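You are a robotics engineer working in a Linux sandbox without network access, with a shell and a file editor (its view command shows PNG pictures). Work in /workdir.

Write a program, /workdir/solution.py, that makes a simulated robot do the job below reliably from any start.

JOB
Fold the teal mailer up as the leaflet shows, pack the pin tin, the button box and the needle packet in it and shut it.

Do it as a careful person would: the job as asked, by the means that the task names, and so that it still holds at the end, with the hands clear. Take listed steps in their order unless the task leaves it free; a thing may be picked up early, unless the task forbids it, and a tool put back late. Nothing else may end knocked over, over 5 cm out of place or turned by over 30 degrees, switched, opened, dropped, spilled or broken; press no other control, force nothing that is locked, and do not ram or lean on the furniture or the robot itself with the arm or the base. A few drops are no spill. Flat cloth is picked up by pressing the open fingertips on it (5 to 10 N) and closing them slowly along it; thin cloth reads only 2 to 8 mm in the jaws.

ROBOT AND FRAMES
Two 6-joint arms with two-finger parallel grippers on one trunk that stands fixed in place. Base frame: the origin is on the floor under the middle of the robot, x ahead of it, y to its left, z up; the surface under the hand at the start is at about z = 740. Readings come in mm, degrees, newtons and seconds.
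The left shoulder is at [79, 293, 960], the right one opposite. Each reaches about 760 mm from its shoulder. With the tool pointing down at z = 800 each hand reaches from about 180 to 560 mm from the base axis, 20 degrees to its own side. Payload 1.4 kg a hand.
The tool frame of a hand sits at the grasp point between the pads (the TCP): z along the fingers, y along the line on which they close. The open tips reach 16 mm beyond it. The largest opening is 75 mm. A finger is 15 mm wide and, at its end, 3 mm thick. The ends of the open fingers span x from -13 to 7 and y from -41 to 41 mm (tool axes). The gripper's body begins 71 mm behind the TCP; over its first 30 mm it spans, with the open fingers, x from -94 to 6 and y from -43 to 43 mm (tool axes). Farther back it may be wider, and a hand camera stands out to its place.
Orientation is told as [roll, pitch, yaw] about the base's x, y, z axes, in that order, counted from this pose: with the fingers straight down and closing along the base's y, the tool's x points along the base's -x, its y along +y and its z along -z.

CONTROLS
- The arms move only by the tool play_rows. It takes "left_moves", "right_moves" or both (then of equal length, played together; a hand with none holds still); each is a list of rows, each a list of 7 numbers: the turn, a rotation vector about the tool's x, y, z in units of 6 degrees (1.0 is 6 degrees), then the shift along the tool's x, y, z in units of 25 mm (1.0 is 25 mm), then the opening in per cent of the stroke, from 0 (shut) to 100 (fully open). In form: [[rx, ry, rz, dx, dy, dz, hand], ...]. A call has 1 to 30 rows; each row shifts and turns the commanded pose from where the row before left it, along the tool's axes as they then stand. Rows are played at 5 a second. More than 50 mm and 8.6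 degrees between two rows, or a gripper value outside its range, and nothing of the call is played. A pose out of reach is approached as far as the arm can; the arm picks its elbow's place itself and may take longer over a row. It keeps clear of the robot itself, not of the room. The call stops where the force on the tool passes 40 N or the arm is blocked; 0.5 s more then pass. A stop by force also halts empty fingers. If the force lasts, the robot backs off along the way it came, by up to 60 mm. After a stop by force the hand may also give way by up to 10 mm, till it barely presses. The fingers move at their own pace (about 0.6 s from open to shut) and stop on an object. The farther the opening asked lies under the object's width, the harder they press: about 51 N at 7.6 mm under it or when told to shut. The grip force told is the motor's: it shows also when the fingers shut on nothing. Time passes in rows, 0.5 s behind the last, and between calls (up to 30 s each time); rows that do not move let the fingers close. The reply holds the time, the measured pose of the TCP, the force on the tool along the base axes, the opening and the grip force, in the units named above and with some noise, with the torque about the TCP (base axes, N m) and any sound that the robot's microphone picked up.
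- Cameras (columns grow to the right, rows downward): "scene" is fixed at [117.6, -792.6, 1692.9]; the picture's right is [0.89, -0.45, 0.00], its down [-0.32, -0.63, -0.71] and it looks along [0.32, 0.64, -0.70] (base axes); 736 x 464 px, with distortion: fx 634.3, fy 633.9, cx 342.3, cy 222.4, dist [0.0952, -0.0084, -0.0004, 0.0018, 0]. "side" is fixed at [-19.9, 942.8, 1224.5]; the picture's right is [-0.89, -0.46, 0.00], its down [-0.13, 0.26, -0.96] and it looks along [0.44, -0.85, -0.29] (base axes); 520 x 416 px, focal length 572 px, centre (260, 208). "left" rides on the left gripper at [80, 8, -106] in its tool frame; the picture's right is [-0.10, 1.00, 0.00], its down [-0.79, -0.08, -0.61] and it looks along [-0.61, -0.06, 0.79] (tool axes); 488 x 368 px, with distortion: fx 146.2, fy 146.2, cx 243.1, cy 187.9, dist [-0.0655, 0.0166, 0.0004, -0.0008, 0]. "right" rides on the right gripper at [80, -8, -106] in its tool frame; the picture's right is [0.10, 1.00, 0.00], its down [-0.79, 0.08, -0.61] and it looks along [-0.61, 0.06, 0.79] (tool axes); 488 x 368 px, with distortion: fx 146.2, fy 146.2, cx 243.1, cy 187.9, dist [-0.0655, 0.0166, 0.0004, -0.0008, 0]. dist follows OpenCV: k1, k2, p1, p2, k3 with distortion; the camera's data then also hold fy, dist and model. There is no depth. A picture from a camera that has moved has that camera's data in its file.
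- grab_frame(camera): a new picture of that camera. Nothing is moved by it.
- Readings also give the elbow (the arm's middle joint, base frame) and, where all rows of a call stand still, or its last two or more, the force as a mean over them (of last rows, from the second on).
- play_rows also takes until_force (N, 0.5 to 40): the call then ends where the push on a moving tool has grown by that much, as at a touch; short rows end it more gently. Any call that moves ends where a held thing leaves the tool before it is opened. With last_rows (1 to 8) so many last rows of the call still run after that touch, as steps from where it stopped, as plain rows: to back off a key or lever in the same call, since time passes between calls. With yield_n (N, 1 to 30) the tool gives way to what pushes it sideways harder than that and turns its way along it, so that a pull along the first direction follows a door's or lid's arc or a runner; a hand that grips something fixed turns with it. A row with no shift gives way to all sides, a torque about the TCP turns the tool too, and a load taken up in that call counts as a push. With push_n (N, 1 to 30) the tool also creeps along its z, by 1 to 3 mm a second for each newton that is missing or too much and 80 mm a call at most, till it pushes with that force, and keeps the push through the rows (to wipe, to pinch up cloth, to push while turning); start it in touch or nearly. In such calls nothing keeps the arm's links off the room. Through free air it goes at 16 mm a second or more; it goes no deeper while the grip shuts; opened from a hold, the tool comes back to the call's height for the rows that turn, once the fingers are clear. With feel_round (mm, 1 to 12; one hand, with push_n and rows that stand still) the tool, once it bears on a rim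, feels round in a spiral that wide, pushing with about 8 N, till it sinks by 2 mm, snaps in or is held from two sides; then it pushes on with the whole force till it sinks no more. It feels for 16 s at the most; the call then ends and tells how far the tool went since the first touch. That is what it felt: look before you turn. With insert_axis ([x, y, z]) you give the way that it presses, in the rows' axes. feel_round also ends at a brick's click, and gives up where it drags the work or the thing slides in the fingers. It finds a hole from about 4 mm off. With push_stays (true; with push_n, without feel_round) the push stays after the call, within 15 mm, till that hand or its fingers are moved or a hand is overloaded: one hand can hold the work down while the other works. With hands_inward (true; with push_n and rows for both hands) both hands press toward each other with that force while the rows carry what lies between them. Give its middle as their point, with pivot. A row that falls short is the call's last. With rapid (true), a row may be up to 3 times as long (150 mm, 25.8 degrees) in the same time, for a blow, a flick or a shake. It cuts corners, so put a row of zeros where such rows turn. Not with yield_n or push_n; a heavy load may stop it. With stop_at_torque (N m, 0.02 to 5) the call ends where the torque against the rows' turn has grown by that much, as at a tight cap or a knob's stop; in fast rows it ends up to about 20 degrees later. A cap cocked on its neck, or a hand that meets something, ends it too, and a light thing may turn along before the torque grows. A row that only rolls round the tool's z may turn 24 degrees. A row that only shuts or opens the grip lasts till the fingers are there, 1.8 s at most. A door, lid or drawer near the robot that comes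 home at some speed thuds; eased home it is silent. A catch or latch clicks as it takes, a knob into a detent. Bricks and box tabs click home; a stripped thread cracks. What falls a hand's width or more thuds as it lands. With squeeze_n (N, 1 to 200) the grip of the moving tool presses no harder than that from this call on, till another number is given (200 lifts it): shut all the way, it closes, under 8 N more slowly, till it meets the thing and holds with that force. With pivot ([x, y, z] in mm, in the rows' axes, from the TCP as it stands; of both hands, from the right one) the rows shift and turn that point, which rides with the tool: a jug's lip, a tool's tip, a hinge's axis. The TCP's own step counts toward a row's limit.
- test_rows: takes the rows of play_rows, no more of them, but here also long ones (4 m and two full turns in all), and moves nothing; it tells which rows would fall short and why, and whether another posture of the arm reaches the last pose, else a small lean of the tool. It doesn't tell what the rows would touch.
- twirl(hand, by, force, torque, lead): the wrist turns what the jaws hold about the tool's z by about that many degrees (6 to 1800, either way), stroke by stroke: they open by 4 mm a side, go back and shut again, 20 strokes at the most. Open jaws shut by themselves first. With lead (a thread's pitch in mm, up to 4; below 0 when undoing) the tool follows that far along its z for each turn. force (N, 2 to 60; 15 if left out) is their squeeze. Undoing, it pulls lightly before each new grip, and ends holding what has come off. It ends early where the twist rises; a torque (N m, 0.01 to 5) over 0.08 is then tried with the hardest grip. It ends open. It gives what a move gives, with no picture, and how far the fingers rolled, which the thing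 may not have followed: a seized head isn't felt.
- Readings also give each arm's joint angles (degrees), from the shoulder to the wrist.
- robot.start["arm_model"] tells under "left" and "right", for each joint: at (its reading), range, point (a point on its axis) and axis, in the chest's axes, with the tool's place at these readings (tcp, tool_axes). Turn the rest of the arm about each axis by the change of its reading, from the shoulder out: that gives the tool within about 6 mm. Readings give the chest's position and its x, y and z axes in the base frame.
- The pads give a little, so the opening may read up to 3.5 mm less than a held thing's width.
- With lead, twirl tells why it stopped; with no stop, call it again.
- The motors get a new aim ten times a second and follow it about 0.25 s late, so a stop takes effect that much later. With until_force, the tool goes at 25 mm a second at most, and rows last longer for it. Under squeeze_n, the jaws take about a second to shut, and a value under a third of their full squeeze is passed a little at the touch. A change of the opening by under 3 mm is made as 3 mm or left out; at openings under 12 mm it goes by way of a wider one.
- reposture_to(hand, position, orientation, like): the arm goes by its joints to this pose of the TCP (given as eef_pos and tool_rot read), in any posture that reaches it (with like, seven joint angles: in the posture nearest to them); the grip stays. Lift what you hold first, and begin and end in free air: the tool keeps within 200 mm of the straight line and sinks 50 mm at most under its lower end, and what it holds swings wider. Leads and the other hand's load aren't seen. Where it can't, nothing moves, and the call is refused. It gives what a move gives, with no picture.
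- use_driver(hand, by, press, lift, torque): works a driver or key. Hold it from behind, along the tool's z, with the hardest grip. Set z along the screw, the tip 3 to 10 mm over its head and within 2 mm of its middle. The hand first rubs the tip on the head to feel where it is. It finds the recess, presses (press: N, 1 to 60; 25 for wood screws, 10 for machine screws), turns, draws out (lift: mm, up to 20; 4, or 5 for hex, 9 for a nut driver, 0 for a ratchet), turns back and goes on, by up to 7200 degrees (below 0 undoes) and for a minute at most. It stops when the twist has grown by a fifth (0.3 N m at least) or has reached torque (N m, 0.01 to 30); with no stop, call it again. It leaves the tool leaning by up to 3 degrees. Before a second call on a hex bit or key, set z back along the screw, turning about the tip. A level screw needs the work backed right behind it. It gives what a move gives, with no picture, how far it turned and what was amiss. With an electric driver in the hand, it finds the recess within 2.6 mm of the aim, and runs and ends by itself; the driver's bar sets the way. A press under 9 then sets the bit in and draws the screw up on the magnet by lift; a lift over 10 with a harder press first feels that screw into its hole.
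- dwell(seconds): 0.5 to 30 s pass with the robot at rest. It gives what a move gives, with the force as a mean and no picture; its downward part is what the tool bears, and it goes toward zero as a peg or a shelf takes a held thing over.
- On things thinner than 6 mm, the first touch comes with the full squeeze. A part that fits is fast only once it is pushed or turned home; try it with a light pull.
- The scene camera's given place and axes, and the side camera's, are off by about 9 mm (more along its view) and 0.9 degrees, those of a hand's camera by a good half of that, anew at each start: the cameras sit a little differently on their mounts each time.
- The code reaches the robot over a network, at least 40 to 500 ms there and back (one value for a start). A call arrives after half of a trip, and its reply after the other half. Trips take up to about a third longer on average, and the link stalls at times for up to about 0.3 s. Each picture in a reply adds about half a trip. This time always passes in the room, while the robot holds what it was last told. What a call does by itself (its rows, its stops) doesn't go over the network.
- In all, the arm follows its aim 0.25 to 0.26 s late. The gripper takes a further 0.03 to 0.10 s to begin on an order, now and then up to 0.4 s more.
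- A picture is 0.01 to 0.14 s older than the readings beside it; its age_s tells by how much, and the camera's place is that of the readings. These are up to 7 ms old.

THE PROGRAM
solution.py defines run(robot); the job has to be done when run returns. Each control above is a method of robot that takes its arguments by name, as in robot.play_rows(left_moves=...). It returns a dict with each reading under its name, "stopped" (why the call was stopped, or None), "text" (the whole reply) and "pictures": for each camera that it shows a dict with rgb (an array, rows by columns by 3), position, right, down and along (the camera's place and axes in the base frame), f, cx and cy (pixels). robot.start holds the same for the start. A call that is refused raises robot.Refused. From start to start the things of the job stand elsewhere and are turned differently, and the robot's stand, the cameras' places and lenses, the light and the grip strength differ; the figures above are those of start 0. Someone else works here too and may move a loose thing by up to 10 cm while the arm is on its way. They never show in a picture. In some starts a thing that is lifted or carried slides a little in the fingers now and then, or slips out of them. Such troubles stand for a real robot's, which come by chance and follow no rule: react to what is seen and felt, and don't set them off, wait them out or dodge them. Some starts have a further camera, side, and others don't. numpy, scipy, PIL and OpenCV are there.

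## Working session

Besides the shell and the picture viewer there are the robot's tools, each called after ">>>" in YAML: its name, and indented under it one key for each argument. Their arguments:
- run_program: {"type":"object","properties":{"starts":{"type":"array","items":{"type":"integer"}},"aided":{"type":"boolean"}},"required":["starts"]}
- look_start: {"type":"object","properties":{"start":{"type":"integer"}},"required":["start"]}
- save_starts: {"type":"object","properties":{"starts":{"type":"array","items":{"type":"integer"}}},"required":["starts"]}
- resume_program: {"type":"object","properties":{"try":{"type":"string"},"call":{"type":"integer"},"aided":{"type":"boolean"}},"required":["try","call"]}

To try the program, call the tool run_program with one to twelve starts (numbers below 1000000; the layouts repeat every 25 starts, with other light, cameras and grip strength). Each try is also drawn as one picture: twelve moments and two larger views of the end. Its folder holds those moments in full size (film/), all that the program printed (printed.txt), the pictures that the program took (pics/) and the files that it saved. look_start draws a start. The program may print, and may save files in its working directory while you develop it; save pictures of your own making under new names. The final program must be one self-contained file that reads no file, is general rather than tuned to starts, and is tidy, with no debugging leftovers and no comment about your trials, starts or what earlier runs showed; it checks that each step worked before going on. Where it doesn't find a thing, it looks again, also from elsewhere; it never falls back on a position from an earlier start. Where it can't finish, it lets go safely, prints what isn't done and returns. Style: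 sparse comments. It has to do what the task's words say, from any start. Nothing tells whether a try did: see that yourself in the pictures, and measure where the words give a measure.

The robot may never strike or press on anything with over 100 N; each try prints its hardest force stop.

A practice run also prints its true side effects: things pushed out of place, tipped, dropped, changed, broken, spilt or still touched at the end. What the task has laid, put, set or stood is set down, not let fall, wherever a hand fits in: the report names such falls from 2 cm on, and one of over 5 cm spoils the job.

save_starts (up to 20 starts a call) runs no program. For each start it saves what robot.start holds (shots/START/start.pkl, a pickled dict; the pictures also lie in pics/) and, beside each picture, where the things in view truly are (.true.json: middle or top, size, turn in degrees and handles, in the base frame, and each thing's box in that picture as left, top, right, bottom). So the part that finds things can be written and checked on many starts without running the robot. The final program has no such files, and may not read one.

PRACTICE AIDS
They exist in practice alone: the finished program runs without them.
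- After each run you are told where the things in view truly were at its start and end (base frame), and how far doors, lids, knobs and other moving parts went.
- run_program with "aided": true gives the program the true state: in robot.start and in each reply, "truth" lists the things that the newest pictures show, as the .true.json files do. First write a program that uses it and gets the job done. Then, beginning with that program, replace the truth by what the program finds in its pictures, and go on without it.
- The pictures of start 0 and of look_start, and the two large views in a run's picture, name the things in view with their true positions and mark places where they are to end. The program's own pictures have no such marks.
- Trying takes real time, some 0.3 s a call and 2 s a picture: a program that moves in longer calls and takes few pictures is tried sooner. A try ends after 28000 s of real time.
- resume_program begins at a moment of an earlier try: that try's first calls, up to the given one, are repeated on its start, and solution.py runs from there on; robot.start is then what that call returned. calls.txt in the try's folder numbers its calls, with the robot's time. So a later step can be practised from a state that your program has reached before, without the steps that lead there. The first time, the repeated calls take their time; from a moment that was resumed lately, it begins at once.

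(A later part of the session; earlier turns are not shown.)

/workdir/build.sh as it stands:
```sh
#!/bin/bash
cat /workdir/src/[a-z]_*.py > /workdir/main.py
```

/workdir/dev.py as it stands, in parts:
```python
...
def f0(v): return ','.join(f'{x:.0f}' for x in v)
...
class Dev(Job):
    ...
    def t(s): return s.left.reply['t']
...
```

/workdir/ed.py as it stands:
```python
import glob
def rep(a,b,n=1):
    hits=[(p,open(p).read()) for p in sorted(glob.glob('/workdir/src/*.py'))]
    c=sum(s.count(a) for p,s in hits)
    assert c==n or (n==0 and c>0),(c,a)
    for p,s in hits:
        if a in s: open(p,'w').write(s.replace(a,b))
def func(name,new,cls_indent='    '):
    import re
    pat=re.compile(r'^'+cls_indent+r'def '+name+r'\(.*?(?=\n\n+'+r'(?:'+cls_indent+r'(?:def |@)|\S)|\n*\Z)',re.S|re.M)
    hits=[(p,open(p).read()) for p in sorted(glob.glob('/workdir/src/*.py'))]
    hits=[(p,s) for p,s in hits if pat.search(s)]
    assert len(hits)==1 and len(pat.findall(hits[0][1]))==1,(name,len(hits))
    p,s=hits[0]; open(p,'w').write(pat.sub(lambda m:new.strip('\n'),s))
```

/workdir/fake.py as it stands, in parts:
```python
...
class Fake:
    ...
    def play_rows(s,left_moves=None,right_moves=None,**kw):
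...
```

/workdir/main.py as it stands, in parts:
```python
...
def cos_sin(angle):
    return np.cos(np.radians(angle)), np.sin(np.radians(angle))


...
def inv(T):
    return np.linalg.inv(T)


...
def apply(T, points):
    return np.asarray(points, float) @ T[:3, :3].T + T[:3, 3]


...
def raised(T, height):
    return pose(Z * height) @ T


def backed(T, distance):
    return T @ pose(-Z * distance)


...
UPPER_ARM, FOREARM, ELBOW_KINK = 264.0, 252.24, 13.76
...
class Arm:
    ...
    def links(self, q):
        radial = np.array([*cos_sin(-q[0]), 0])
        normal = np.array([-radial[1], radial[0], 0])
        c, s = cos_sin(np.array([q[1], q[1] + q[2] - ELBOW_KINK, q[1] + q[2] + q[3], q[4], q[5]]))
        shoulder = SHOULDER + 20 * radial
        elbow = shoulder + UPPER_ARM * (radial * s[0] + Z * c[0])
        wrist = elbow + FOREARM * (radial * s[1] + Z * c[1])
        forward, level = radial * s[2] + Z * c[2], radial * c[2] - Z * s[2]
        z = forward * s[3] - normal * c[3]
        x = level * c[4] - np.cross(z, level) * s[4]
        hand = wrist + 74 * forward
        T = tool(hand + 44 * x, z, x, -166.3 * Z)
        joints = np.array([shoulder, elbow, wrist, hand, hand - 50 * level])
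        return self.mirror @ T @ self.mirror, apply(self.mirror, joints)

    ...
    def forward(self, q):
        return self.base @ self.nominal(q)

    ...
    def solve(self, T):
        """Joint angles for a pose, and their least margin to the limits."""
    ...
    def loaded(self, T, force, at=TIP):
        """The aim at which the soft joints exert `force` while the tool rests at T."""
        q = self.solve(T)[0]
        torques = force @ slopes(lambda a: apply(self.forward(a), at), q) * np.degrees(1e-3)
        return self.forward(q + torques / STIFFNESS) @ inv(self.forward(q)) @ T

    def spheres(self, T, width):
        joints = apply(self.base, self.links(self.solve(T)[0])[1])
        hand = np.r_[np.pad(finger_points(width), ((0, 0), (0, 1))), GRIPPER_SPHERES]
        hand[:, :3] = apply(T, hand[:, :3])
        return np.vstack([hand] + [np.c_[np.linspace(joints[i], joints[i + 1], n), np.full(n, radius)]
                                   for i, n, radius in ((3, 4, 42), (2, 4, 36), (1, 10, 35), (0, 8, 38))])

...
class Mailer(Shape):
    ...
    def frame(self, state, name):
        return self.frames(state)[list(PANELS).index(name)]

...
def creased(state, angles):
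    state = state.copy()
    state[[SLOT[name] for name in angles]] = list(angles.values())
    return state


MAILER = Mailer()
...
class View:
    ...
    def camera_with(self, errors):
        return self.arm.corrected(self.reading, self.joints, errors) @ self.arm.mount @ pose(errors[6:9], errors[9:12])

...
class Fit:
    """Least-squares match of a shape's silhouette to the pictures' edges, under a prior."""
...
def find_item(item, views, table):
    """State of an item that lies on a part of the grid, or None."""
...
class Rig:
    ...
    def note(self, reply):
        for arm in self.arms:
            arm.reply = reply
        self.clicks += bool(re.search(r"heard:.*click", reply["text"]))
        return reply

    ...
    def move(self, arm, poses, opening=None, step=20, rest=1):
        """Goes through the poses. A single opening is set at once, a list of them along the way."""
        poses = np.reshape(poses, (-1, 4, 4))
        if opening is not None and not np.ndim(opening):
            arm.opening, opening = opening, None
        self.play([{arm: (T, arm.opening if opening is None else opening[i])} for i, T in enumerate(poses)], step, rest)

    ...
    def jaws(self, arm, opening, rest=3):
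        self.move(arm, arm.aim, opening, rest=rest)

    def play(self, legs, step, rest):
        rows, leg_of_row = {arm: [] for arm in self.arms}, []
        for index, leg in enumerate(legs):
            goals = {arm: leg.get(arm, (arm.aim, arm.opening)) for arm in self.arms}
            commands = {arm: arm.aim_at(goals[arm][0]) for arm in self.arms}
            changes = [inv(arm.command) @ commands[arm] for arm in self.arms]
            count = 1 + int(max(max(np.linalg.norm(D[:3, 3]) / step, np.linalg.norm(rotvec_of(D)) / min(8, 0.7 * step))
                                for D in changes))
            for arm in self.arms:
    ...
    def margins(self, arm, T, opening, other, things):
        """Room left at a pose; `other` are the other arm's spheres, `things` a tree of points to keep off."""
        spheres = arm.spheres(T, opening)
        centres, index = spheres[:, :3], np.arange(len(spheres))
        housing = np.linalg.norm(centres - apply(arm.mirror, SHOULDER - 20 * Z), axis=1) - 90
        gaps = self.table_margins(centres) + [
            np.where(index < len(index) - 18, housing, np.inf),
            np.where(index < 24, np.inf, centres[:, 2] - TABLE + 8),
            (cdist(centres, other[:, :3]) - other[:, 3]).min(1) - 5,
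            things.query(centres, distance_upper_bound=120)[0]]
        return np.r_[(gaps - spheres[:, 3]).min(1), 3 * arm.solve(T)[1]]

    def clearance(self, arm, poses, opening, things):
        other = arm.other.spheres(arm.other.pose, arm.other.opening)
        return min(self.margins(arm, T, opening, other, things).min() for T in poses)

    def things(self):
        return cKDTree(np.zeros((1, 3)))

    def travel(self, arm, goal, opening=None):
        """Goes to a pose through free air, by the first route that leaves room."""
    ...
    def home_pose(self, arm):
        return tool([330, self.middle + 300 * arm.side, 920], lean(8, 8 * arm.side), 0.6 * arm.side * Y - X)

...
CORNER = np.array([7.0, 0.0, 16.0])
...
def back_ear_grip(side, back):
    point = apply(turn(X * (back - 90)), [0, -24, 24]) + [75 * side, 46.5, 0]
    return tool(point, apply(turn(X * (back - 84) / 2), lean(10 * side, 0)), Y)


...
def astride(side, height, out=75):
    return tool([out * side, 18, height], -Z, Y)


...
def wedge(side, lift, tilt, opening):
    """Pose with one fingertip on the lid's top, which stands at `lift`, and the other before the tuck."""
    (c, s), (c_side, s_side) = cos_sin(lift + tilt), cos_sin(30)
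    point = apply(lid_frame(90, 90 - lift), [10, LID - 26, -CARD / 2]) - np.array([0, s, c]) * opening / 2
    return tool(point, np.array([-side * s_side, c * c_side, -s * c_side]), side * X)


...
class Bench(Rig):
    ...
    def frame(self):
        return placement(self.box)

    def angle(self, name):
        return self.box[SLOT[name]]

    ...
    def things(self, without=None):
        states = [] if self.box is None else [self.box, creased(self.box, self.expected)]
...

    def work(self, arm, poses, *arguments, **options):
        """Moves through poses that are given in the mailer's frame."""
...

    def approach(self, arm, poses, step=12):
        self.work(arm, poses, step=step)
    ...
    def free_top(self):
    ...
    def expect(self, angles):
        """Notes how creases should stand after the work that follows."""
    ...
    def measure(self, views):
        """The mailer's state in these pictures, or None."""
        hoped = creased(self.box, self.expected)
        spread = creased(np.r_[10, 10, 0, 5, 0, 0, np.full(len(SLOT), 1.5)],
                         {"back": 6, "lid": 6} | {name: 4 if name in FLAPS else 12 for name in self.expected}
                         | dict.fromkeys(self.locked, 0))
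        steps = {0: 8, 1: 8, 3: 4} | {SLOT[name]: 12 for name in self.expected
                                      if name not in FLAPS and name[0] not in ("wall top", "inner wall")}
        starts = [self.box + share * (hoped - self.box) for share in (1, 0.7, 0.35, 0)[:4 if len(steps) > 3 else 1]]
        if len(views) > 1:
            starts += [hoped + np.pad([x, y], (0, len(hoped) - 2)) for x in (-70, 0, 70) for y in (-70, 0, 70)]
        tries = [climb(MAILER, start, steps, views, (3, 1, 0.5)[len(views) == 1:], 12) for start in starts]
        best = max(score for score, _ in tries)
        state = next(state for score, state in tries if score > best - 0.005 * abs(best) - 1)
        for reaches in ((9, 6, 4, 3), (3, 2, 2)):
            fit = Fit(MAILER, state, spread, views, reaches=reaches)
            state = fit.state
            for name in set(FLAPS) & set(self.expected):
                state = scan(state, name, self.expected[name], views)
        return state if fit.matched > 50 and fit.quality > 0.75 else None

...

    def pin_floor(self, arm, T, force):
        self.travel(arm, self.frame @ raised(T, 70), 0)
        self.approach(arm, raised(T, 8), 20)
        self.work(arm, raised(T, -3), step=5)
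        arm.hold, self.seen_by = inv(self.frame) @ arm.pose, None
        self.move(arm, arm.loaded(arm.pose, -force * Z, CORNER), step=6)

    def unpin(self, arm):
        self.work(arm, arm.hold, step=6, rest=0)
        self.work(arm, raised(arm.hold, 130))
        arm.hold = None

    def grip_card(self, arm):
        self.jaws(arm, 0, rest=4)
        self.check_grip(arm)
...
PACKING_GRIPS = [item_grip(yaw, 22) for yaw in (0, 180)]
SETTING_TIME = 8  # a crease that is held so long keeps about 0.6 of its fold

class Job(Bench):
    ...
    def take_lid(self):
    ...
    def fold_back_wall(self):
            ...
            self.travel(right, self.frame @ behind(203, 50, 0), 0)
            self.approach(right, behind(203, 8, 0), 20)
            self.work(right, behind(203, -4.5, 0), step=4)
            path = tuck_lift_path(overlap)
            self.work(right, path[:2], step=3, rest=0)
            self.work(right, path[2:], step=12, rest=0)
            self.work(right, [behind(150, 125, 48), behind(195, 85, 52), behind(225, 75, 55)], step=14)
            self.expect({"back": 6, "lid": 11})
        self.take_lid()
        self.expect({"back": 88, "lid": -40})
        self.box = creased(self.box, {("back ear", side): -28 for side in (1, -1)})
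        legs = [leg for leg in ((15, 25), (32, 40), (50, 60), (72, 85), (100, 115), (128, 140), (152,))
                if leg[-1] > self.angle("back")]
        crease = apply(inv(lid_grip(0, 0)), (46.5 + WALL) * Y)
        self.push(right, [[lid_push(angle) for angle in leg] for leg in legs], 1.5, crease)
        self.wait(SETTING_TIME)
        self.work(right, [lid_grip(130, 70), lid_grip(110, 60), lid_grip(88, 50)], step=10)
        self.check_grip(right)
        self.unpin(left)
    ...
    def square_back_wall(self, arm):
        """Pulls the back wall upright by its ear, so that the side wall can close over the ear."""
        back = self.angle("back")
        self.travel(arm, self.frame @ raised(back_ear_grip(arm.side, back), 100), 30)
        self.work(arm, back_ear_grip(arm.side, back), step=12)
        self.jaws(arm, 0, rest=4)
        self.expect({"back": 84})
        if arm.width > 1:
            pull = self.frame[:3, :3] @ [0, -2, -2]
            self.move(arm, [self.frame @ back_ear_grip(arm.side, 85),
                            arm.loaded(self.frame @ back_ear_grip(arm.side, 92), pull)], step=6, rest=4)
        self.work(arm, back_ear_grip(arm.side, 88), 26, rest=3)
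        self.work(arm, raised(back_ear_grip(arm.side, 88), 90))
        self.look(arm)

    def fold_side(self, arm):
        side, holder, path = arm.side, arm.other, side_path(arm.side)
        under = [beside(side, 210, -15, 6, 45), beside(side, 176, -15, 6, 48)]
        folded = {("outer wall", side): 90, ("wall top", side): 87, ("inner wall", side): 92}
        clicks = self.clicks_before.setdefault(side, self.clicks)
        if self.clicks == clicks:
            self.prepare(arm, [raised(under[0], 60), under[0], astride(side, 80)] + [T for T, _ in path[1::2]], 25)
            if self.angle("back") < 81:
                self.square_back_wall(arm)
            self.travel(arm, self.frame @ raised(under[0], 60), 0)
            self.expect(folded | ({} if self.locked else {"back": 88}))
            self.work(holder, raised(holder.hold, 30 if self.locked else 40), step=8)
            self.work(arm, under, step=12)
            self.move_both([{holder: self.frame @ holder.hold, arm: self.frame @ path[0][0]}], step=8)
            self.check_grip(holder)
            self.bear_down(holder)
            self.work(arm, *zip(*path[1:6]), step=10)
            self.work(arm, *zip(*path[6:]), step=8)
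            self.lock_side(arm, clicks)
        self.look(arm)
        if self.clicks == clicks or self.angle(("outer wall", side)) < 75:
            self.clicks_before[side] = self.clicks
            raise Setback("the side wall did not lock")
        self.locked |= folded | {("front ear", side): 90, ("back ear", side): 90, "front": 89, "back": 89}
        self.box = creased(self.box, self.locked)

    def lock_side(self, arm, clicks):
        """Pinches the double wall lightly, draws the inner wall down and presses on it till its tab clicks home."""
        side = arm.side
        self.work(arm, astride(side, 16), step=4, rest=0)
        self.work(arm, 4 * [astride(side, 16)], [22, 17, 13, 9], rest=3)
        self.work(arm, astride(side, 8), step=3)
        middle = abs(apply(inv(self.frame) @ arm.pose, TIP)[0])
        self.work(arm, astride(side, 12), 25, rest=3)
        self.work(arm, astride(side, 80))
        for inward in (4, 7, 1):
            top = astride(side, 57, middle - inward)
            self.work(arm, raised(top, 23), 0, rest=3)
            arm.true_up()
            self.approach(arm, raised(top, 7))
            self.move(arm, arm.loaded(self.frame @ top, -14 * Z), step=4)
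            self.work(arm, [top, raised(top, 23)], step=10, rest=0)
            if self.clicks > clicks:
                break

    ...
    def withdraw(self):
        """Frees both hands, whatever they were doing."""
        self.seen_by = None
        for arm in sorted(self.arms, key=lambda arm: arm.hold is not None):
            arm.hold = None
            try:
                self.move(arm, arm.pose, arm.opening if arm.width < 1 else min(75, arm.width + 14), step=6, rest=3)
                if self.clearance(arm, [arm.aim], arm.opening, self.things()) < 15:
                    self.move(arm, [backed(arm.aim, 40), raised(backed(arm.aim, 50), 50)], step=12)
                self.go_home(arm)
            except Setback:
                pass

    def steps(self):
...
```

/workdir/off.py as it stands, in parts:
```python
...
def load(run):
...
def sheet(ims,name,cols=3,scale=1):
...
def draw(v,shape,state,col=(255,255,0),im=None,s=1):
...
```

```bash
cd /workdir; cat > lg <<'E'
#!/usr/bin/env python3
# lg pattern [from] [to] : only steps with something notable, unless a range is given
import sys,glob,re
rng=[int(a) for a in sys.argv[2:]]
for d in sorted(glob.glob('/workdir/runs/'+sys.argv[1]+'*')):
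    print('==',d.split('/')[-1]); steps=re.split(r'\n(?=\[\d+\])',open(d+'/log.txt').read()); brief=[]
    for s in steps:
        n=int(re.match(r'\[(\d+)',s)[1]); t=re.sub(' +',' ',s).replace('; the commanded pose is now the measured one','').replace('stopped in ','').replace(' (the readings are from after the stop)','')
        odd=re.search(r'Could not|STOP|Traceback|\+\+|Not done|width',s)
        for m in re.finditer(r'err (-?[\d.]+),(-?[\d.]+)',s): odd=odd or max(abs(float(m[1])),abs(float(m[2])))>6
        for m in re.finditer(r'mv (\d+)',s): odd=odd or int(m[1])>14
        if (rng and rng[0]<=n<=rng[-1]) or (not rng and odd): print('|'.join(l[:230] for l in t.split('\n')).replace('|!!','\n!!'))
    L=open(d+'/log.txt').read()
    if not rng: print('  tuck tries',len(re.findall('look r',steps[5]))-1 if len(steps)>5 else '','| strokes',L.count('  blank')-1,'|',*re.findall(r'tuck (?:7|8|9)\d\S*',L)[:1],*re.findall(r'lid (?:5|6|7|8|9)\d\S*',L),'|',*re.findall(r'inside \w+ (.*)',L),'|',L.strip().split('\n')[-1][:60])
E
chmod +x lg; ./lg 067
```

```text
== 067_start14
[1] put the pin tin aside t=80 call=32 F3| pick pin 680,245,-5 err 6.9,-3.8,-1 z748 tilt0 w 33.3
[5] fold the back wall t=255 call=118 F23| look l #21 437,33,169 err -0.5,0.2,0.0 mv 1| look r #22 436,33,169 err -2.1,0.3,0.2 mv 2| look r #23 437,33,169 err -1.3,-0.3,0.1 mv 1 back 0/0 lid -0| look r #24 437,32,169 err -1.1,-0.6,0.3 mv 0 back 5/7 lid 15| STOP 146 ['stops so far: 1, the hardest at 40 N', 'row 1 (left hand): the force on the tool passed its limit at 40 N'] qL 21,58,75,41,60,13 qR 0,45,129,-31,33,45
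!! Could not fold the back wall: row 1 (left hand): the force on the tool passed its limit at 40 N.| look l #25 436,35,169 err -0.8,-0.2,0.3 mv 2 back 13/9 lid 7| look r #26 436,33,169 err -0.7,-1.5,0.3 mv 1| STOP 163 ['stops so far: 2, the hardest at 40 N', 'row 1 (left hand): the force on the tool passed its limit at 40 N'] qL 20,58,76,42,59,13 qR 0,44,128,-29,32,44
!! Could not fold the back wall: row 1 (left hand): the force on the tool passed its limit at 40 N.| look l #27 436,33,169 err -0.7,-1.8,0.5 mv 0| look r #28 434,34,169 err -3.1,-0.8,0.3 mv 3 back 5/9 lid 18| STOP 180 ['stops so far: 3, the hardest at 40 N', 'row 1 (left hand): the force on the tool passed its limit at 40 N'] qL 20,58,74,42,61,14 qR 0,44,129,-29,32,44
!! Could not fold the back wall: row 1 (left hand): the force on the tool passed its limit at 40 N.|cut at 409.0 180|
  tuck tries 4 | strokes 3 | | | cut at 409.0 180
== 067_start3
[2] put the button box aside t=110 call=42 F3| pick but 626,125,-84 err 9.9,-7.2,-1 z748 tilt0 w 52.1
!! Could not put the button box aside: the button box has been moved.| locate but 620,130,-83 err 3.6,-2.0,-0 z748 tilt0 in box -346,113,6| pick but 620,130,-83 err 3.6,-2.0,-0 z748 tilt0 w 52.1
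!! Could not put the button box aside: the button box has gone.| pick but 621,128,-84 err 4.3,-6.1,-1 z748 tilt0 w 33.0
[20] shut the lid t=1082 call=450 F12| STOP 451 ['left hand out of reach, approached as far as the arm can: row 2 (row 2: the arm would meet the other arm; short by 4.0 mm and 1.0 degrees)'] qL 55,29,76,45,102,-19 qR 16,54,78,48,39,-94
!! Could not shut the lid: out of reach.|cut at 1086.2 451|
  tuck tries 2 | strokes 2 | tuck 87/86 | True -27,-18,10 yaw1 tilt0 True 32,-18,10 yaw0 tilt0 True 2,24,10 yaw-3 tilt0 | cut at 1086.2 451
== 067_start46
[11] roll and lock the left side wall t=726 call=271 F12| carry r 376,-149,90| look l #36 374,-152,90 err -3.2,-0.9,-0.0 mv 3| look l #37 373,-150,88 err -2.5,-1.0,-0.5 mv 2 back 81/83 bear+ 93/84| left 295| look l #38 372,-151,88 err -2.7,-3.0,-0.7 mv 1 back 80/82 owal+ 45/48 wtop+ 52 iwal+ 55/63
!! Could not roll and lock the left side wall: the side wall did not lock.| look r #39 373,-147,88 err -1.6,1.4,-0.9 mv 5 iwal+ 55/63| look l #40 375,-148,88 err -0.4,-0.3,0.1 mv 2 iwal+ 56/63| look l #41 371,-149,88 err -3.6,-1.6,-0.1 mv 3 back 83/84 owal+ 38| look l #42 372,-148,88 err -1.6,-0.7,-0.6 mv 1 back 83/85 owal+ 21 wtop+ 60 iwal+ 42
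!! Could not roll and lock the left side wall: the side wall did not lock.| look r #43 373,-146,88 err -0.7,1.0,-1.0 mv 2| look l #44 372,-147,89 err -1.7,-0.3,-0.2 mv 2| look l #45 372,-148,90 err 0.1,-0.9,0.0 mv 1 back 82/85 owal+ 14 wtop+ 70 iwal+ 36
!! Could not roll and lock the left side wall: the side wall did not lock.|cut at 1029.3 398|
  tuck tries 1 | strokes 3 | | | cut at 1029.3 398
== 067_start5
[16] pack the needle packet t=909 call=368 F6| look l #47++ 394,-77,88 err -1.2,-2.2,0.2 mv 0 wtop+ 87/95 iwal+ 92/85 wtop- 87/95
!! Could not pack the needle packet: the mailer does not look as it should.| STOP 378 ['right hand out of reach, approached as far as the arm can: row 3 (row 3: joint 4 at its end (1 is at the shoulder); short by 11.0 mm and 0.0 degrees)'] qL 19,22,91,74,79,-14 qR -19,25,81,88,85,-51| look l #50 394,-77,88 err -0.6,-2.1,0.3 mv 1 wtop+ 87/95 iwal+ 92/85| pick nee 384,127,-1 err 1.8,1.3,0 z748 tilt0 w 24.8| inside nee True 2,25,10 yaw0 tilt0
[20] shut the lid t=1166 call=467 F14| look l #63 382,-64,106 err -0.3,-1.9,0.4 mv 3 lid 78/91 tuck 88/89 wtop+ 87/94 iwal+ 92/85 wtop- 87/94| STOP 488 ['right hand out of reach, approached as far as the arm can: row 3 (row 3: joint 4 at its end (1 is at the shoulder); short by 12.0 mm and 0.0 degrees)'] qL 19,22,90,74,80,-14 qR -20,26,81,88,85,-51
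!! The mailer is folded, packed and shut.|
  tuck tries 2 | strokes 4 | tuck 88 lid 78/91 | True -27,-20,10 yaw1 tilt0 True 33,-20,10 yaw-1 tilt0 True 2,25,10 yaw0 tilt0 | !! The mailer is folded, packed and shut.
```

```bash
cd /workdir && ./trc 067_start14 133 147 | cut -c1-190; sed -n 145,146p runs/067_start14/calls.txt | cut -c1-400; echo; ./trc 067_start46 272 300 | cut -c1-170; echo; ./trc 067_start3 444 451;  ./trc 067_start5 374 379
```

```text
133 fold_back_wall:1476 r -8,274,74 d-1,2,-2 F2,-1,0 w0.0
134 travel:807 r 19,128,158 d-2,0,3 F-2,-1,0 w0.0
136 travel:807 l 4,-24,-1 d3,16,17 F-0,-2,19 w0.0 r -5,249,48 d2,-1,-3 F-2,-1,-1 w0.0
137 fold_back_wall:1471 r -8,248,8 d-1,-1,-1 F-0,0,2 w0.0
138 fold_back_wall:1472 r -5,249,-1 d2,-0,3 F2,-0,15 w0.0
139 fold_back_wall:1474 r -4,241,1 d3,10,1 F-2,2,2 w0.0
140 fold_back_wall:1475 r -8,146,148 d-1,4,-1 F0,2,-3 w0.0 back=32 lid=33 tuck=6
141 fold_back_wall:1476 r -6,275,74 d1,3,-2 F1,-1,0 w0.0 back=7 tuck=1
142 travel:807 r 40,88,161 d-2,-1,4 F0,0,-1 w0.0
144 travel:807 r 12,250,67 d3,1,-3 F0,1,0 w49.9 lid=11
145 take_lid:1449 r -8,164,26 d-1,-2,-1 F0,1,0 w32.2
146 grip_card:1255 l 3,-19,5 d2,21,23 F0,0,2 w0.0 r -9,162,31 d-2,-3,4 F-1,-1,2 w2.1 back=3 lid=24
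147 withdraw:1745 l 3,-22,1 d-0,-3,-3 F2,0,7 w0.0 r -14,162,28 d-5,0,-3 F-0,1,0 w16.1 back=7 lid=12
145 331.3 s play_rows
146 332.2 s play_rows

272 travel:807 l 397,82,178 d3,-1,-0 F-1,-2,-1 w0.0
273 carry:1298 l 395,83,179 d1,0,0 F1,-2,0 w0.0 r -24,-51,36 d1,-2,1 F1,1,1 w2.6 box-1,-3,0,2
274 carry:1299 r -8,-15,37 d2,-1,2 F-1,-1,-0 w2.6 box15,33,0,2
275 bear_down:1284 l 380,49,179 d1,0,0 F-0,-1,0 w0.0 r -26,-48,30 d9,-2,7 F-3,-2,9 w2.6 box-2,-1,0,0
276 travel:807 l 48,75,174 d-0,2,2 F1,2,-0 w0.0
278 travel:807 l 76,28,131 d1,-2,1 F-0,1,-0 w30.0 r -23,-50,30 d9,-2,7 F-1,-1,9 w2.6
279 square_back_wall:1567 l 76,31,29 d1,1,-1 F0,-1,1 w30.0
280 square_back_wall:1568 l 78,31,28 d3,1,-2 F-4,-1,6 w4.2 r -23,-49,31 d9,-1,7 F-1,1,10 w2.6 bear+=84
281 square_back_wall:1572 l 81,23,24 d7,10,4 F-1,4,7 w3.9 r -23,-48,31 d9,0,7 F-1,1,11 w2.6 back=83 box3,-1,-2,0
282 square_back_wall:1574 l 73,25,25 d-2,2,0 F-3,-2,0 w26.0
283 square_back_wall:1575 l 75,23,116 d-0,-1,2 F0,2,-2 w26.0
284 travel:807 l 25,56,207 d1,1,1 F-2,-3,1 w26.0
286 travel:807 l 210,-17,64 d-1,-2,-1 F-1,-1,-1 w0.0 r -23,-50,31 d10,0,7 F-1,1,9 w2.6
287 fold_side:1589 l 211,-17,67 d0,-2,2 F0,-1,-1 w0.0 r -23,-51,74 d0,-1,-1 F-1,0,-1 w2.6 front=63 box0,-7,1,24
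288 fold_side:1590 l 176,-14,4 d-1,1,-1 F4,1,1 w0.0 r -28,-51,72 d-5,-1,-3 F-3,0,-1 w2.6 back=81 owal+=3 box-8,-8,1,22
289 fold_side:1591 l 172,-11,20 d0,-1,0 F2,-2,-1 w0.0 r -25,-50,32 d-2,0,-2 F-1,2,2 w2.6 front=87 owal+=11 wtop+=9 iwal+=8 box-3,-3,1,0
290 bear_down:1284 r -26,-49,30 d7,-3,7 F-4,-2,14 w2.6
291 fold_side:1594 l 70,18,68 d-2,-0,4 F3,1,2 w52.5 bear+=91 owal+=90 wtop+=17 iwal+=13
292 fold_side:1595 l 63,16,34 d-1,-2,8 F-0,-1,3 w27.7 wtop+=79 iwal+=61
293 lock_side:1607 l 68,15,22 d-7,-3,6 F-5,-3,0 w27.6 iwal+=77
294 lock_side:1608 l 73,16,21 d-2,-2,5 F3,1,-0 w9.4 wtop+=69 iwal+=111
295 lock_side:1609 l 73,17,19 d-2,-1,11 F1,2,1 w8.5 r -23,-50,32 d9,-4,9 F-0,0,3 w2.6 wtop+=72 iwal+=108 box-1,-3,1,0
296 lock_side:1609 l 75,15,16 d0,-3,8 F-1,0,21 w8.5 r -24,-49,29 d9,-3,6 F-6,-1,18 w2.6
297 lock_side:1611 l 77,16,8 d2,-2,-4 F-2,-3,-0 w24.4 wtop+=70
298 lock_side:1612 l 76,13,77 d1,-5,-3 F1,-1,-1 w24.4 fear+=89 bear+=88 owal+=51 wtop+=44 iwal+=63
299 lock_side:1615 l 72,15,78 d1,-3,-2 F2,1,0 w0.0 lid=-38
300 lock_side:1617 l 72,18,61 d0,0,-3 F-1,-1,-1 w0.0 r -23,-49,30 d9,-2,6 F-5,1,16 w2.6 wtop+=48 iwal+=68

444 fold_tuck:1699 l 12,115,62 d0,-0,-2 F1,1,3 w2.0 back=88 lid=-94 tuck=145
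445 fold_tuck:1701
446 fold_tuck:1702 l 12,87,138 d0,1,-4 F2,2,1 w2.0 lid=-44 tuck=91
447 fold_tuck:1704 l 12,86,138 d0,0,-4 F2,3,-0 w22.0 tuck=86
448 fold_tuck:1705 l 37,57,164 d0,-1,-4 F2,1,-0 w22.0
449 travel:807 l 22,4,183 d-1,-0,-3 F-3,-1,-0 w22.0
451 travel:807 l 19,27,192 d-13,-74,16 F-3,-1,0 w72.2 r -20,-44,32 d10,-3,10 F1,-0,12 w2.6
375 withdraw:1745 l 52,-45,154 d0,0,-2 F-2,-2,0 w52.5
376 travel:807 l 258,74,183 d1,3,5 F-0,1,-1 w52.5
377 withdraw:1745 l 255,73,178 d-2,2,-0 F1,1,-0 w52.5 r -340,52,179 d2,-1,0 F-1,-2,-0 w0.0
378 withdraw:1747 r -342,49,198 d6,3,-80 F1,2,-1 w0.0
379 travel:807 l 253,74,176 d-2,1,-3 F-0,-2,0 w52.5 r -341,53,178 d1,0,-0 F1,-0,0 w0.0
```

```bash
cd /workdir && ./trc 067_start46 300 398 | grep -E "square|fold_side|lock_side" | cut -c1-150 | awk 'NR<34'; echo; for r in 067_start3 067_start5; do grep -E "lock_side" runs/$r/trace.txt | grep -E "wtop|iwal|F.*,[12][0-9] " | cut -c1-150; grep click runs/$r/log.txt | tr '\n' ' '; grep -E "^\[11" -A4 runs/$r/log.txt | grep back; done
```

```text
300 lock_side:1617 l 72,18,61 d0,0,-3 F-1,-1,-1 w0.0 r -23,-49,30 d9,-2,6 F-5,1,16 w2.6 wtop+=48 iwal+=68
301 lock_side:1618 l 73,17,54 d-3,3,12 F1,-1,18 w0.0 bear+=93 iwal+=72
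302 lock_side:1619 l 71,18,81 d-0,-0,1 F0,1,0 w0.0 bear+=89 wtop+=44 iwal+=63 box1,-2,1,0
303 lock_side:1615 l 67,19,80 d-1,1,0 F3,2,0 w0.0
304 lock_side:1617 l 68,15,68 d-0,-3,4 F-0,-1,0 w0.0
305 lock_side:1618 l 60,17,52 d-13,4,10 F-1,-2,21 w0.0 bear+=120 owal+=59 wtop+=42 iwal+=78
306 lock_side:1619 l 68,21,77 d0,3,-3 F0,-0,-1 w0.0 bear+=89 owal+=51 wtop+=44 iwal+=63
307 lock_side:1615 l 74,19,76 d0,1,-4 F-3,-2,1 w0.0 r -22,-49,30 d10,-2,6 F-3,0,16 w2.6
308 lock_side:1617 l 73,19,61 d-1,1,-3 F-2,-2,1 w0.0 owal+=49 wtop+=47 iwal+=68
309 lock_side:1618 l 75,17,54 d-3,3,12 F-1,-1,18 w0.0 iwal+=72
310 lock_side:1619 l 74,17,82 d-1,-1,2 F1,-1,-1 w0.0 wtop+=44 iwal+=63
327 square_back_wall:1567 l 90,32,34 d15,5,6 F6,-3,16 w31.7 back=87 bear+=74 owal+=14 wtop+=90 iwal+=44
328 square_back_wall:1568 l 81,31,34 d6,4,6 F1,-1,19 w18.1 bear+=90 owal+=18 wtop+=156 iwal+=-22
329 square_back_wall:1572 l 83,28,34 d8,15,13 F1,2,20 w16.6
330 square_back_wall:1574 l 77,27,26 d2,4,1 F-2,-1,-0 w26.8 fear+=96 bear+=96 owal+=8 wtop+=137 iwal+=19
331 square_back_wall:1575 l 74,24,118 d-1,0,3 F2,1,-0 w26.7 back=84 fear+=91 bear+=89 wtop+=93 iwal+=7
335 fold_side:1589 l 209,-17,65 d-2,-2,-0 F0,2,0 w0.0 r -25,-52,76 d-0,-2,1 F-0,-1,-1 w2.6 front=62 back=81 box-0,-9,0,25
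336 fold_side:1590 l 175,-19,4 d-2,-4,-0 F0,0,2 w0.0
337 fold_side:1591 l 171,-13,19 d-1,-3,-0 F-0,-2,-1 w0.0 r -24,-51,35 d1,-1,-0 F0,2,1 w2.6 front=86 box3,-3,0,0
339 fold_side:1594 l 70,16,73 d-2,-2,9 F7,-0,9 w52.5 fear+=145 bear+=137 owal+=54 wtop+=121 iwal+=-9
340 fold_side:1595 l 68,16,27 d4,-2,1 F-1,-3,1 w28.3 back=69 fear+=136 bear+=116 owal+=24 wtop+=131 iwal+=24
341 lock_side:1607 l 75,15,18 d-0,-3,2 F-3,-3,0 w28.3 fear+=106 bear+=100 owal+=8 wtop+=135 iwal+=30
342 lock_side:1608 l 74,14,19 d-1,-4,3 F-2,-1,1 w8.5 fear+=104
343 lock_side:1609 l 74,16,15 d-1,-2,7 F0,2,10 w8.6 owal+=6 iwal+=33
344 lock_side:1611 l 74,15,14 d-1,-3,2 F-0,0,1 w24.6
345 lock_side:1612 l 76,17,81 d1,-1,1 F0,1,-0 w24.6
346 lock_side:1615 l 70,19,81 d0,1,1 F3,2,-0 w0.0
347 lock_side:1617 l 70,17,63 d-0,-1,-1 F0,1,1 w0.0
348 lock_side:1618 l 70,4,37 d-4,-10,-5 F-3,-6,6 w0.0 back=93 fear+=95 owal+=18 wtop+=93 iwal+=7
349 lock_side:1619 l 72,19,77 d2,1,-3 F-0,-1,1 w0.0 bear+=90
350 lock_side:1615 l 67,21,76 d-0,3,-4 F3,3,-0 w0.0
351 lock_side:1617 l 67,18,64 d-0,-0,-0 F1,1,-1 w0.0 back=80
352 lock_side:1618 l 72,15,36 d1,1,-5 F2,2,1 w0.0

280 lock_side:1607 l 72,18,17 d-3,0,1 F-2,-2,1 w27.5 wtop+=82 iwal+=81
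281 lock_side:1608 l 74,18,17 d-1,0,1 F-2,-1,-0 w9.2 wtop+=70 iwal+=110
282 lock_side:1609 l 74,20,12 d-1,2,4 F-1,-0,9 w9.5 wtop+=77 iwal+=103
287 lock_side:1618 l 71,19,54 d-3,5,10 F-1,-1,20 w0.0 wtop+=84 iwal+=96
319 lock_side:1607 r -68,17,18 d7,-1,2 F2,-0,3 w28.4 iwal-=58
320 lock_side:1608 l 26,-46,33 d-14,-10,17 F0,0,1 w2.6 r -72,18,18 d3,0,2 F0,1,-0 w9.9 wtop-=70 iwal-=109
321 lock_side:1608 l 29,-45,28 d-12,-9,12 F2,3,15 w2.6 r -74,17,16 d1,-1,-0 F1,0,1 w9.5 wtop-=73
322 lock_side:1609 r -75,17,11 d0,-1,3 F1,1,6 w9.5 wtop-=82 iwal-=98
327 lock_side:1618 r -72,19,53 d1,5,6 F-1,-3,20 w0.0 wtop-=94 iwal-=85
    287 heard: click     322 heard: click   look l #39 404,-83,91 err -1.0,-1.9,-0.5 mv 4 back 81/83 bear+ 91/84
286 lock_side:1607 l 69,15,22 d-6,-3,6 F1,3,1 w28.1 iwal+=70
287 lock_side:1608 l 71,16,23 d-4,-2,7 F-2,-1,1 w9.2 wtop+=70 iwal+=110
288 lock_side:1609 l 72,16,17 d-3,-2,9 F0,-1,10 w9.2 back=87 wtop+=81 iwal+=100
293 lock_side:1618 l 68,19,53 d-5,6,11 F-0,-1,22 w0.0 wtop+=95 iwal+=84
319 lock_side:1607 r -68,20,13 d7,2,-3 F1,1,3 w27.8 iwal-=59
320 lock_side:1608 l 25,-43,35 d-16,-9,18 F0,1,2 w2.6 r -71,21,14 d4,3,-2 F-0,-0,1 w11.5 fear-=89 wtop-=71 iwal-=106
321 lock_side:1608 l 27,-43,35 d-15,-10,18 F-0,-1,3 w2.6 r -73,20,12 d2,2,-4 F-0,-0,0 w9.2
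322 lock_side:1608 l 29,-44,31 d-12,-10,14 F-1,-2,15 w2.6 r -75,19,11 d0,1,-5 F3,-2,1 w9.2
323 lock_side:1609 r -75,20,8 d0,2,-0 F2,0,8 w9.2 wtop-=80 iwal-=100
328 lock_side:1618 r -72,19,53 d-0,5,6 F-1,-1,23 w0.0 wtop-=95 iwal-=84
    288 heard: click     323 heard: click   look l #36 385,-119,96 err -1.0,0.4,0.1 mv 3 back 81/84 lid -34/-39 bear+ 96/83
  look l #37 384,-122,96 err -1.8,-0.4,0.2 mv 4 back 86/88 owal+ 90/90 wtop+ 61/95 iwal+ 65/84
```

```bash
cd /workdir && cat > tmp/t3.py <<'E'
import sys; sys.path.insert(0,'/workdir')
from off import *
g=Job.__new__(Job); g.__dict__.update(pickle.load(open(glob.glob('/workdir/runs/067_start3')[0]+'/state20.pkl','rb')))
a,b=g.arms
def sp(a,q,w): return a.spheres(a.forward(np.array(q)+a.errors[:6]),w)
A=sp(a,[55,29,76,45,102,-19],72); B=sp(b,[16,54,78,48,39,-94],3)
D=cdist(A[:,:3],B[:,:3])-A[:,3:]-B[:,3]; i,j=np.unravel_index(D.argmin(),D.shape); print(D.min(),i,j,len(A),A[i],B[j])
print('look pose margins',f0(g.margins(a,a.aim,22,B,g.things())))
A,V=load('067_start5')
for i in (47,48,49,50):
    v=V[i]; v.camera=v.camera_with(v.info['errors']); b=v.info['box']
    f=Fit(MAILER,b,creased(np.r_[10,10,0,5,0,0,np.full(len(SLOT),1.5)],{'lid':6}|dict.fromkeys(v.info['locked'],0)),[v]); print(i,f.matched,f.quality)
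E
python3 tmp/t3.py; python3 see.py 067_start5 47 48 49
```

```text
50.679066467536074 210 288 302 [ 365.8 -127.7 1038.9    0. ] [ 388.8 -207.6 1059.2   35. ]
look pose margins 383,384,51,272,187,44,63,106
47 119 0.7125748502994012
48 192 0.9014084507042254
49 151 0.7947368421052632
50 203 0.9398148148148148
47 left 71,-86,326
48 left 28,127,341
49 left 174,4,235
```

View /workdir/tmp/see.png

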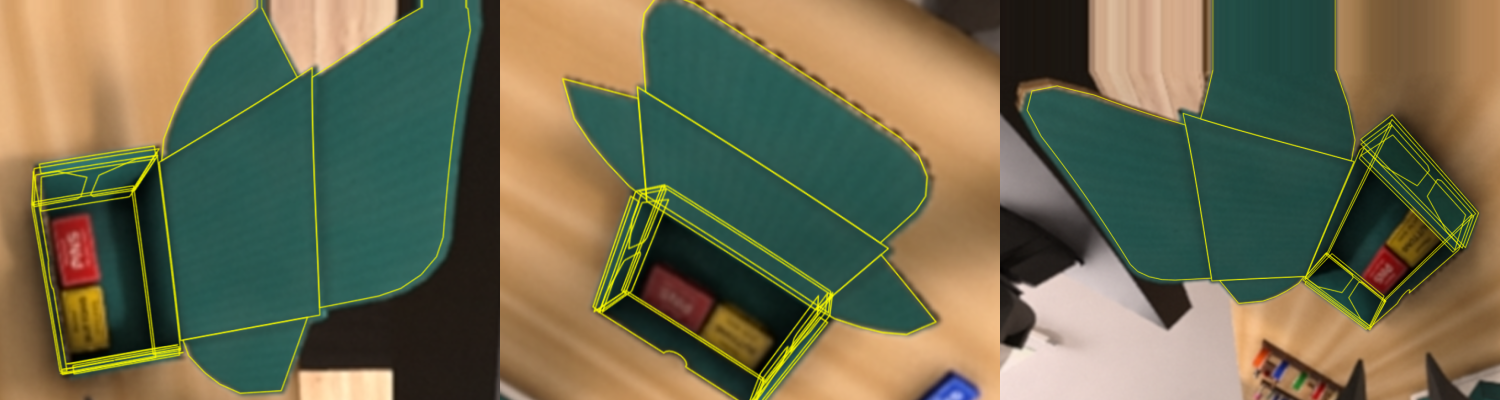

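```bash
cd /workdir && cat > tmp/t3.py <<'E'
import sys; sys.path.insert(0,'/workdir')
from off import *
g=Job.__new__(Job); g.__dict__.update(pickle.load(open(glob.glob('/workdir/runs/067_start3')[0]+'/state20.pkl','rb')))
a,b=g.arms
lift=180-g.angle('back')-g.angle('lid'); goal=g.frame@raised(backed(wedge(1,lift+7,-7,72),45),30)
def mv(arm,poses,*r,**k):
    B=b.spheres(b.pose,3)
    for T in [a.aim]+poses:
        A=a.spheres(T,72); D=cdist(A[:,:3],B[:,:3])-A[:,3:]-B[:,3]; i,j=np.unravel_index(D.argmin(),D.shape)
        print(f0(a.solve(T)[0]-a.errors[:6]),f0(apply(inv(g.frame)@T,TIP)),round(D.min()),i,j, f0(D[-26:-22].min(1)),f0(D[-22:-18].min(1)))
g.move=mv; g.travel(a,goal,72); print(f0(b.joints))
E
python3 tmp/t3.py; sed -n '450,451p' runs/067_start3/calls.txt; ls runs/067_start3/film | tail -3; grep -n "def arm" -A22 geo.py
```

```text
49,34,67,53,94,-17 25,7,185 49 206 289 97,86,77,70 148,131,117,103
52,31,72,48,99,-18 21,17,189 51 208 289 91,80,70,62 142,126,111,97
55,29,77,44,103,-19 18,28,192 52 212 289 89,77,66,56 139,124,109,95
58,26,82,40,107,-20 17,40,197 53 279 286 90,77,65,53 137,122,109,96
61,23,87,36,111,-22 17,52,202 53 143 289 93,79,66,54 140,124,110,99
64,20,92,31,115,-23 18,64,208 56 143 288 97,83,69,56 147,131,116,103
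68,17,97,27,120,-24 21,76,214 61 143 287 107,93,79,66 159,142,127,113
71,14,102,23,124,-26 26,89,220 69 143 287 117,104,92,81 173,156,139,123
74,11,107,18,128,-27 32,101,226 78 143 286 131,119,107,96 190,171,154,137
74,13,111,13,128,-27 31,101,200 81 143 286 129,116,103,92 184,167,151,135
74,15,114,7,128,-27 32,101,176 90 143 287 131,117,104,90 183,167,151,137
16,54,78,48,39,-94
450 1082.5 s grab_frame
451 1086.2 s play_rows
09_810s.png
10_951s.png
11_1086s.png
34:def arm(h,T,w):
35-    q,m,P=aik(h,T); H=hand(w); S=[np.c_[apply(T,H[:,:3]),H[:,3]]]
36-    for i,r in ((0,38),(1,35),(2,36),(3,42)):
37-        S.append(np.c_[np.linspace(P[i],P[i+1],10),np.full(10,r)])
38-    return np.vstack(S)
39-def gap(A,B):
40-    d=cdist(A[:,:3],B[:,:3])-A[:,3:]-B[:,3]; i,j=np.unravel_index(d.argmin(),d.shape); return d[i,j],i,j
41-def part(i):
42-    n=len(finger_pts(0)); N=len(hand(0))
43-    return 'finger' if i<n else 'rail' if i<N-16 else 'motor' if i<N-10 else 'cam' if i<N else ['upper','fore','wrist','j5'][(i-N)//10]
44-def panel_gap(S,F):
45-    out={}
46-    for n in NAMES:
47-        X=apply(inv(F[n]),S[:,:3]); a=PAN[n]['poly']; b=np.roll(a,-1,0)-a
48-        v=X[:,None,:2]-a; t=np.clip((v*b).sum(-1)/(b*b).sum(-1),0,1); e=np.linalg.norm(v-t[...,None]*b,axis=-1).min(1)
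49-        e=np.where(inside(a,X[:,:2]),0,e); d=np.hypot(e,np.maximum(np.abs(X[:,2])-1.5,0))-S[:,3]
50-        out[n]=(d.min(),int(d.argmin()))
51-    return out
52-if __name__=='__main__':
53-    from tools import load
54-    for h in SG:
55-        c=Chain(load(0),h); q=np.array([20,50,80,40,60,-70.]); print(aik(h,c.fk(np.radians(q)))[0])
```

```bash
cd /workdir && cat > tmp/t4.py <<'E'
import sys; sys.path.insert(0,'/workdir')
from off import *
st=tools.load(0); out=[]
for cam in('scene','side'):
    p=st['pictures'][cam]; im=cv2.resize(p['rgb'],None,fx=1.5,fy=1.5) if cam=='scene' else cv2.resize(p['rgb'],(870,696))
    k=1.5 if cam=='scene' else 696/416
    for h in('left','right'):
        a=Arm(h,st); S=a.spheres(a.pose,75)[-26:]
        R=np.array([p['right'],p['down'],p['along']]); L=(S[:,:3]-p['position'])@R.T
        px=L[:,:2]/L[:,2:]; r2=(px**2).sum(1,keepdims=True); d=p.get('dist',[0,0]); px=px*(1+d[0]*r2+d[1]*r2*r2)*p['f']+[p['cx'],p['cy']]
        for c,r in zip(px*k,S[:,3]/L[:,2]*p['f']*k): cv2.circle(im,tuple(np.int32(c)),int(r),(0,255,0),1)
    out.append(im[:,:760])
cv2.imwrite('/workdir/tmp/see.png',np.hstack(out)[...,::-1])
E
python3 tmp/t4.py
```

```text
(no output)
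```

View /workdir/tmp/see.png

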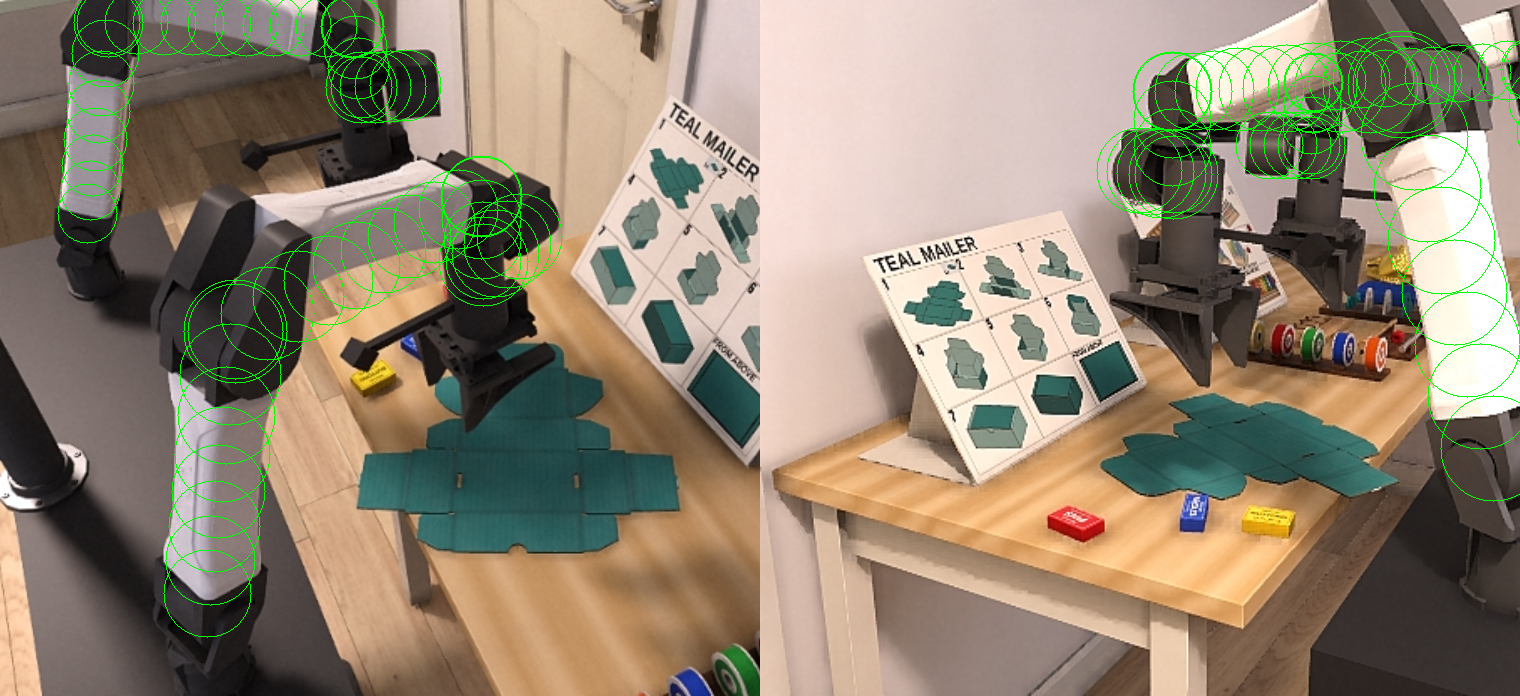

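```bash
cd /workdir && python3 - <<'E'
from ed import *
rep("""        c, s = cos_sin(np.array([q[1], q[1] + q[2] - ELBOW_KINK, q[1] + q[2] + q[3], q[4], q[5]]))""",
    """        c, s = cos_sin(np.array([q[1], q[1] + q[2] - ELBOW_KINK, q[1] + q[2] + q[3], q[4], q[5], q[1] + q[2]]))""")
rep("""        joints = np.array([shoulder, elbow, wrist, hand, hand - 50 * level])""",
    """        joints = np.array([shoulder, elbow, elbow + 60 * (Z * s[5] - radial * c[5]), wrist, hand, hand - 50 * level])""")
rep("((3, 4, 42), (2, 4, 36), (1, 10, 35), (0, 8, 38))","((4, 4, 42), (3, 4, 38), (2, 10, 38), (1, 2, 52), (0, 8, 38))")
rep("index < len(index) - 18","index < len(index) - 20")
rep("""            fit = Fit(MAILER, state, spread, views, reaches=reaches)""","""            fit = Fit(MAILER, state, spread, views[-1:], reaches=reaches)""")
rep("fit.matched > 50 and fit.quality > 0.75","fit.matched > 50 and fit.quality > 0.7")
rep("""                if self.clearance(arm, [arm.aim], arm.opening, self.things()) < 15:""",
    """                if self.things().query(arm.spheres(arm.aim, arm.opening)[:, :3])[0].min() < 20:""")
rep("300 * arm.side, 920]","300 * arm.side, 905]")
rep("""        self.take_lid()
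        self.expect({"back": 88, "lid": -40})
""","""        self.work(left, [left.hold, raised(left.hold, 10)], step=6)
        self.take_lid()
        self.press_floor(left, 14)
        self.expect({"back": 88, "lid": -40})
""")
func('pin_floor','''
    def pin_floor(self, arm, T, force):
        self.travel(arm, self.frame @ raised(T, 70), 0)
        self.approach(arm, raised(T, 8), 20)
        arm.hold = T
        self.press_floor(arm, force)

    def press_floor(self, arm, force):
        self.work(arm, raised(arm.hold, -3), step=5)
        arm.hold, self.seen_by = inv(self.frame) @ arm.pose, None
        self.move(arm, arm.loaded(arm.pose, -force * Z, CORNER), step=6)
''')
rep("""            pull = self.frame[:3, :3] @ [0, -2, -2]
            self.move(arm, [self.frame @ back_ear_grip(arm.side, 85),
                            arm.loaded(self.frame @ back_ear_grip(arm.side, 92), pull)], step=6, rest=4)
        self.work(arm, back_ear_grip(arm.side, 88), 26, rest=3)
""","""            T = self.frame @ back_ear_grip(arm.side, 92)
            self.move(arm, [self.frame @ back_ear_grip(arm.side, 85), arm.loaded(T, -13 * Z)], step=6, rest=20)
            self.move(arm, T, step=6, rest=0)
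        self.work(arm, back_ear_grip(arm.side, 88), 26, rest=3)
""")
rep("""self.expect({"back": 84})""","""self.expect({"back": 87})""")
rep("""            if self.angle("back") < 81:""","""            if self.angle("back") < 84 and self.angle(("outer wall", side)) < 10:""")
rep("""    def play(self, legs, step, rest):""","""    def limit_grip(self, arm, force):
        self.note(self.robot.play_rows(**{arm.name + "_moves": [[0] * 6 + [arm.opening / 0.75]]}, squeeze_n=force))

    def play(self, legs, step, rest):""")
rep("""        self.work(arm, 4 * [astride(side, 16)], [22, 17, 13, 9], rest=3)
        self.work(arm, astride(side, 8), step=3)
""","""        self.work(arm, 2 * [astride(side, 16)], [22, 17])
        self.limit_grip(arm, SQ[0])
        self.jaws(arm, 0, rest=8)
        self.move(arm, arm.loaded(self.frame @ astride(side, 9), -SQ[1] * Z), step=3)
""")
rep("""        self.work(arm, astride(side, 12), 25, rest=3)
""","""        self.work(arm, astride(side, 12), 25, rest=3)
        self.limit_grip(arm, 200)
""")
rep("""            arm.hold = None
            try:
""","""            arm.hold = None
            try:
                self.limit_grip(arm, 200)
""")
rep("SETTING_TIME = 8 ","SQ = [6, 8]\nSETTING_TIME = 8 ")
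E
./build.sh; cat > tmp/t5.py <<'E'
import sys; sys.path.insert(0,'/workdir')
from off import *
A,V=load(sys.argv[1]); g=Job.__new__(Job); g.__dict__.update(pickle.load(open(glob.glob('/workdir/runs/'+sys.argv[1])[0]+'/state02.pkl','rb'))); it=g.items[int(sys.argv[2])]; ims=[]
for i in map(int,sys.argv[3:]):
    v=V[i]; v.camera=v.camera_with(v.info['errors']); t=[x for k,x in v.info['items'].items() if it.name in k][0]; ts=np.array([t[0],t[1],748,t[3],0,0.])
    s=find_item(it,[v],g.free_top()); f=Fit(it,ts,np.array([10,10,4,15,0,0]),[v]); print(i,v.info['call'],None if s is None else (s-ts)[:3],f.state[:3]-ts[:3],f.matched,f.quality,f0(v.camera[:3,3]-ts[:3]))
    ims.append(draw(v,it,ts))
sheet(ims,'see.png',cols=3)
E
python3 tmp/t5.py 067_start3 1 15 16 17 18 19 20
```

```text
15 44 [ 9.9 -7.2  0. ] [ 8.5 -0.4  4.3] 44 1.0 -23,148,107
16 50 None [14.4  1.8 -0.6] 8 0.18181818181818182 -2,151,81
17 52 [ 3.6 -2.   0. ] [3.1 0.  2.1] 33 0.9166666666666666 -19,92,263
18 58 [ 5.3 -4.1  0. ] [5.  1.2 2.4] 44 1.0 -9,156,82
19 69 [4.2 2.6 0. ] [2.3 0.4 1.5] 42 0.9333333333333333 -156,-157,112
20 81 None [0. 0. 0.] 0 0.0 -210,-270,272
```

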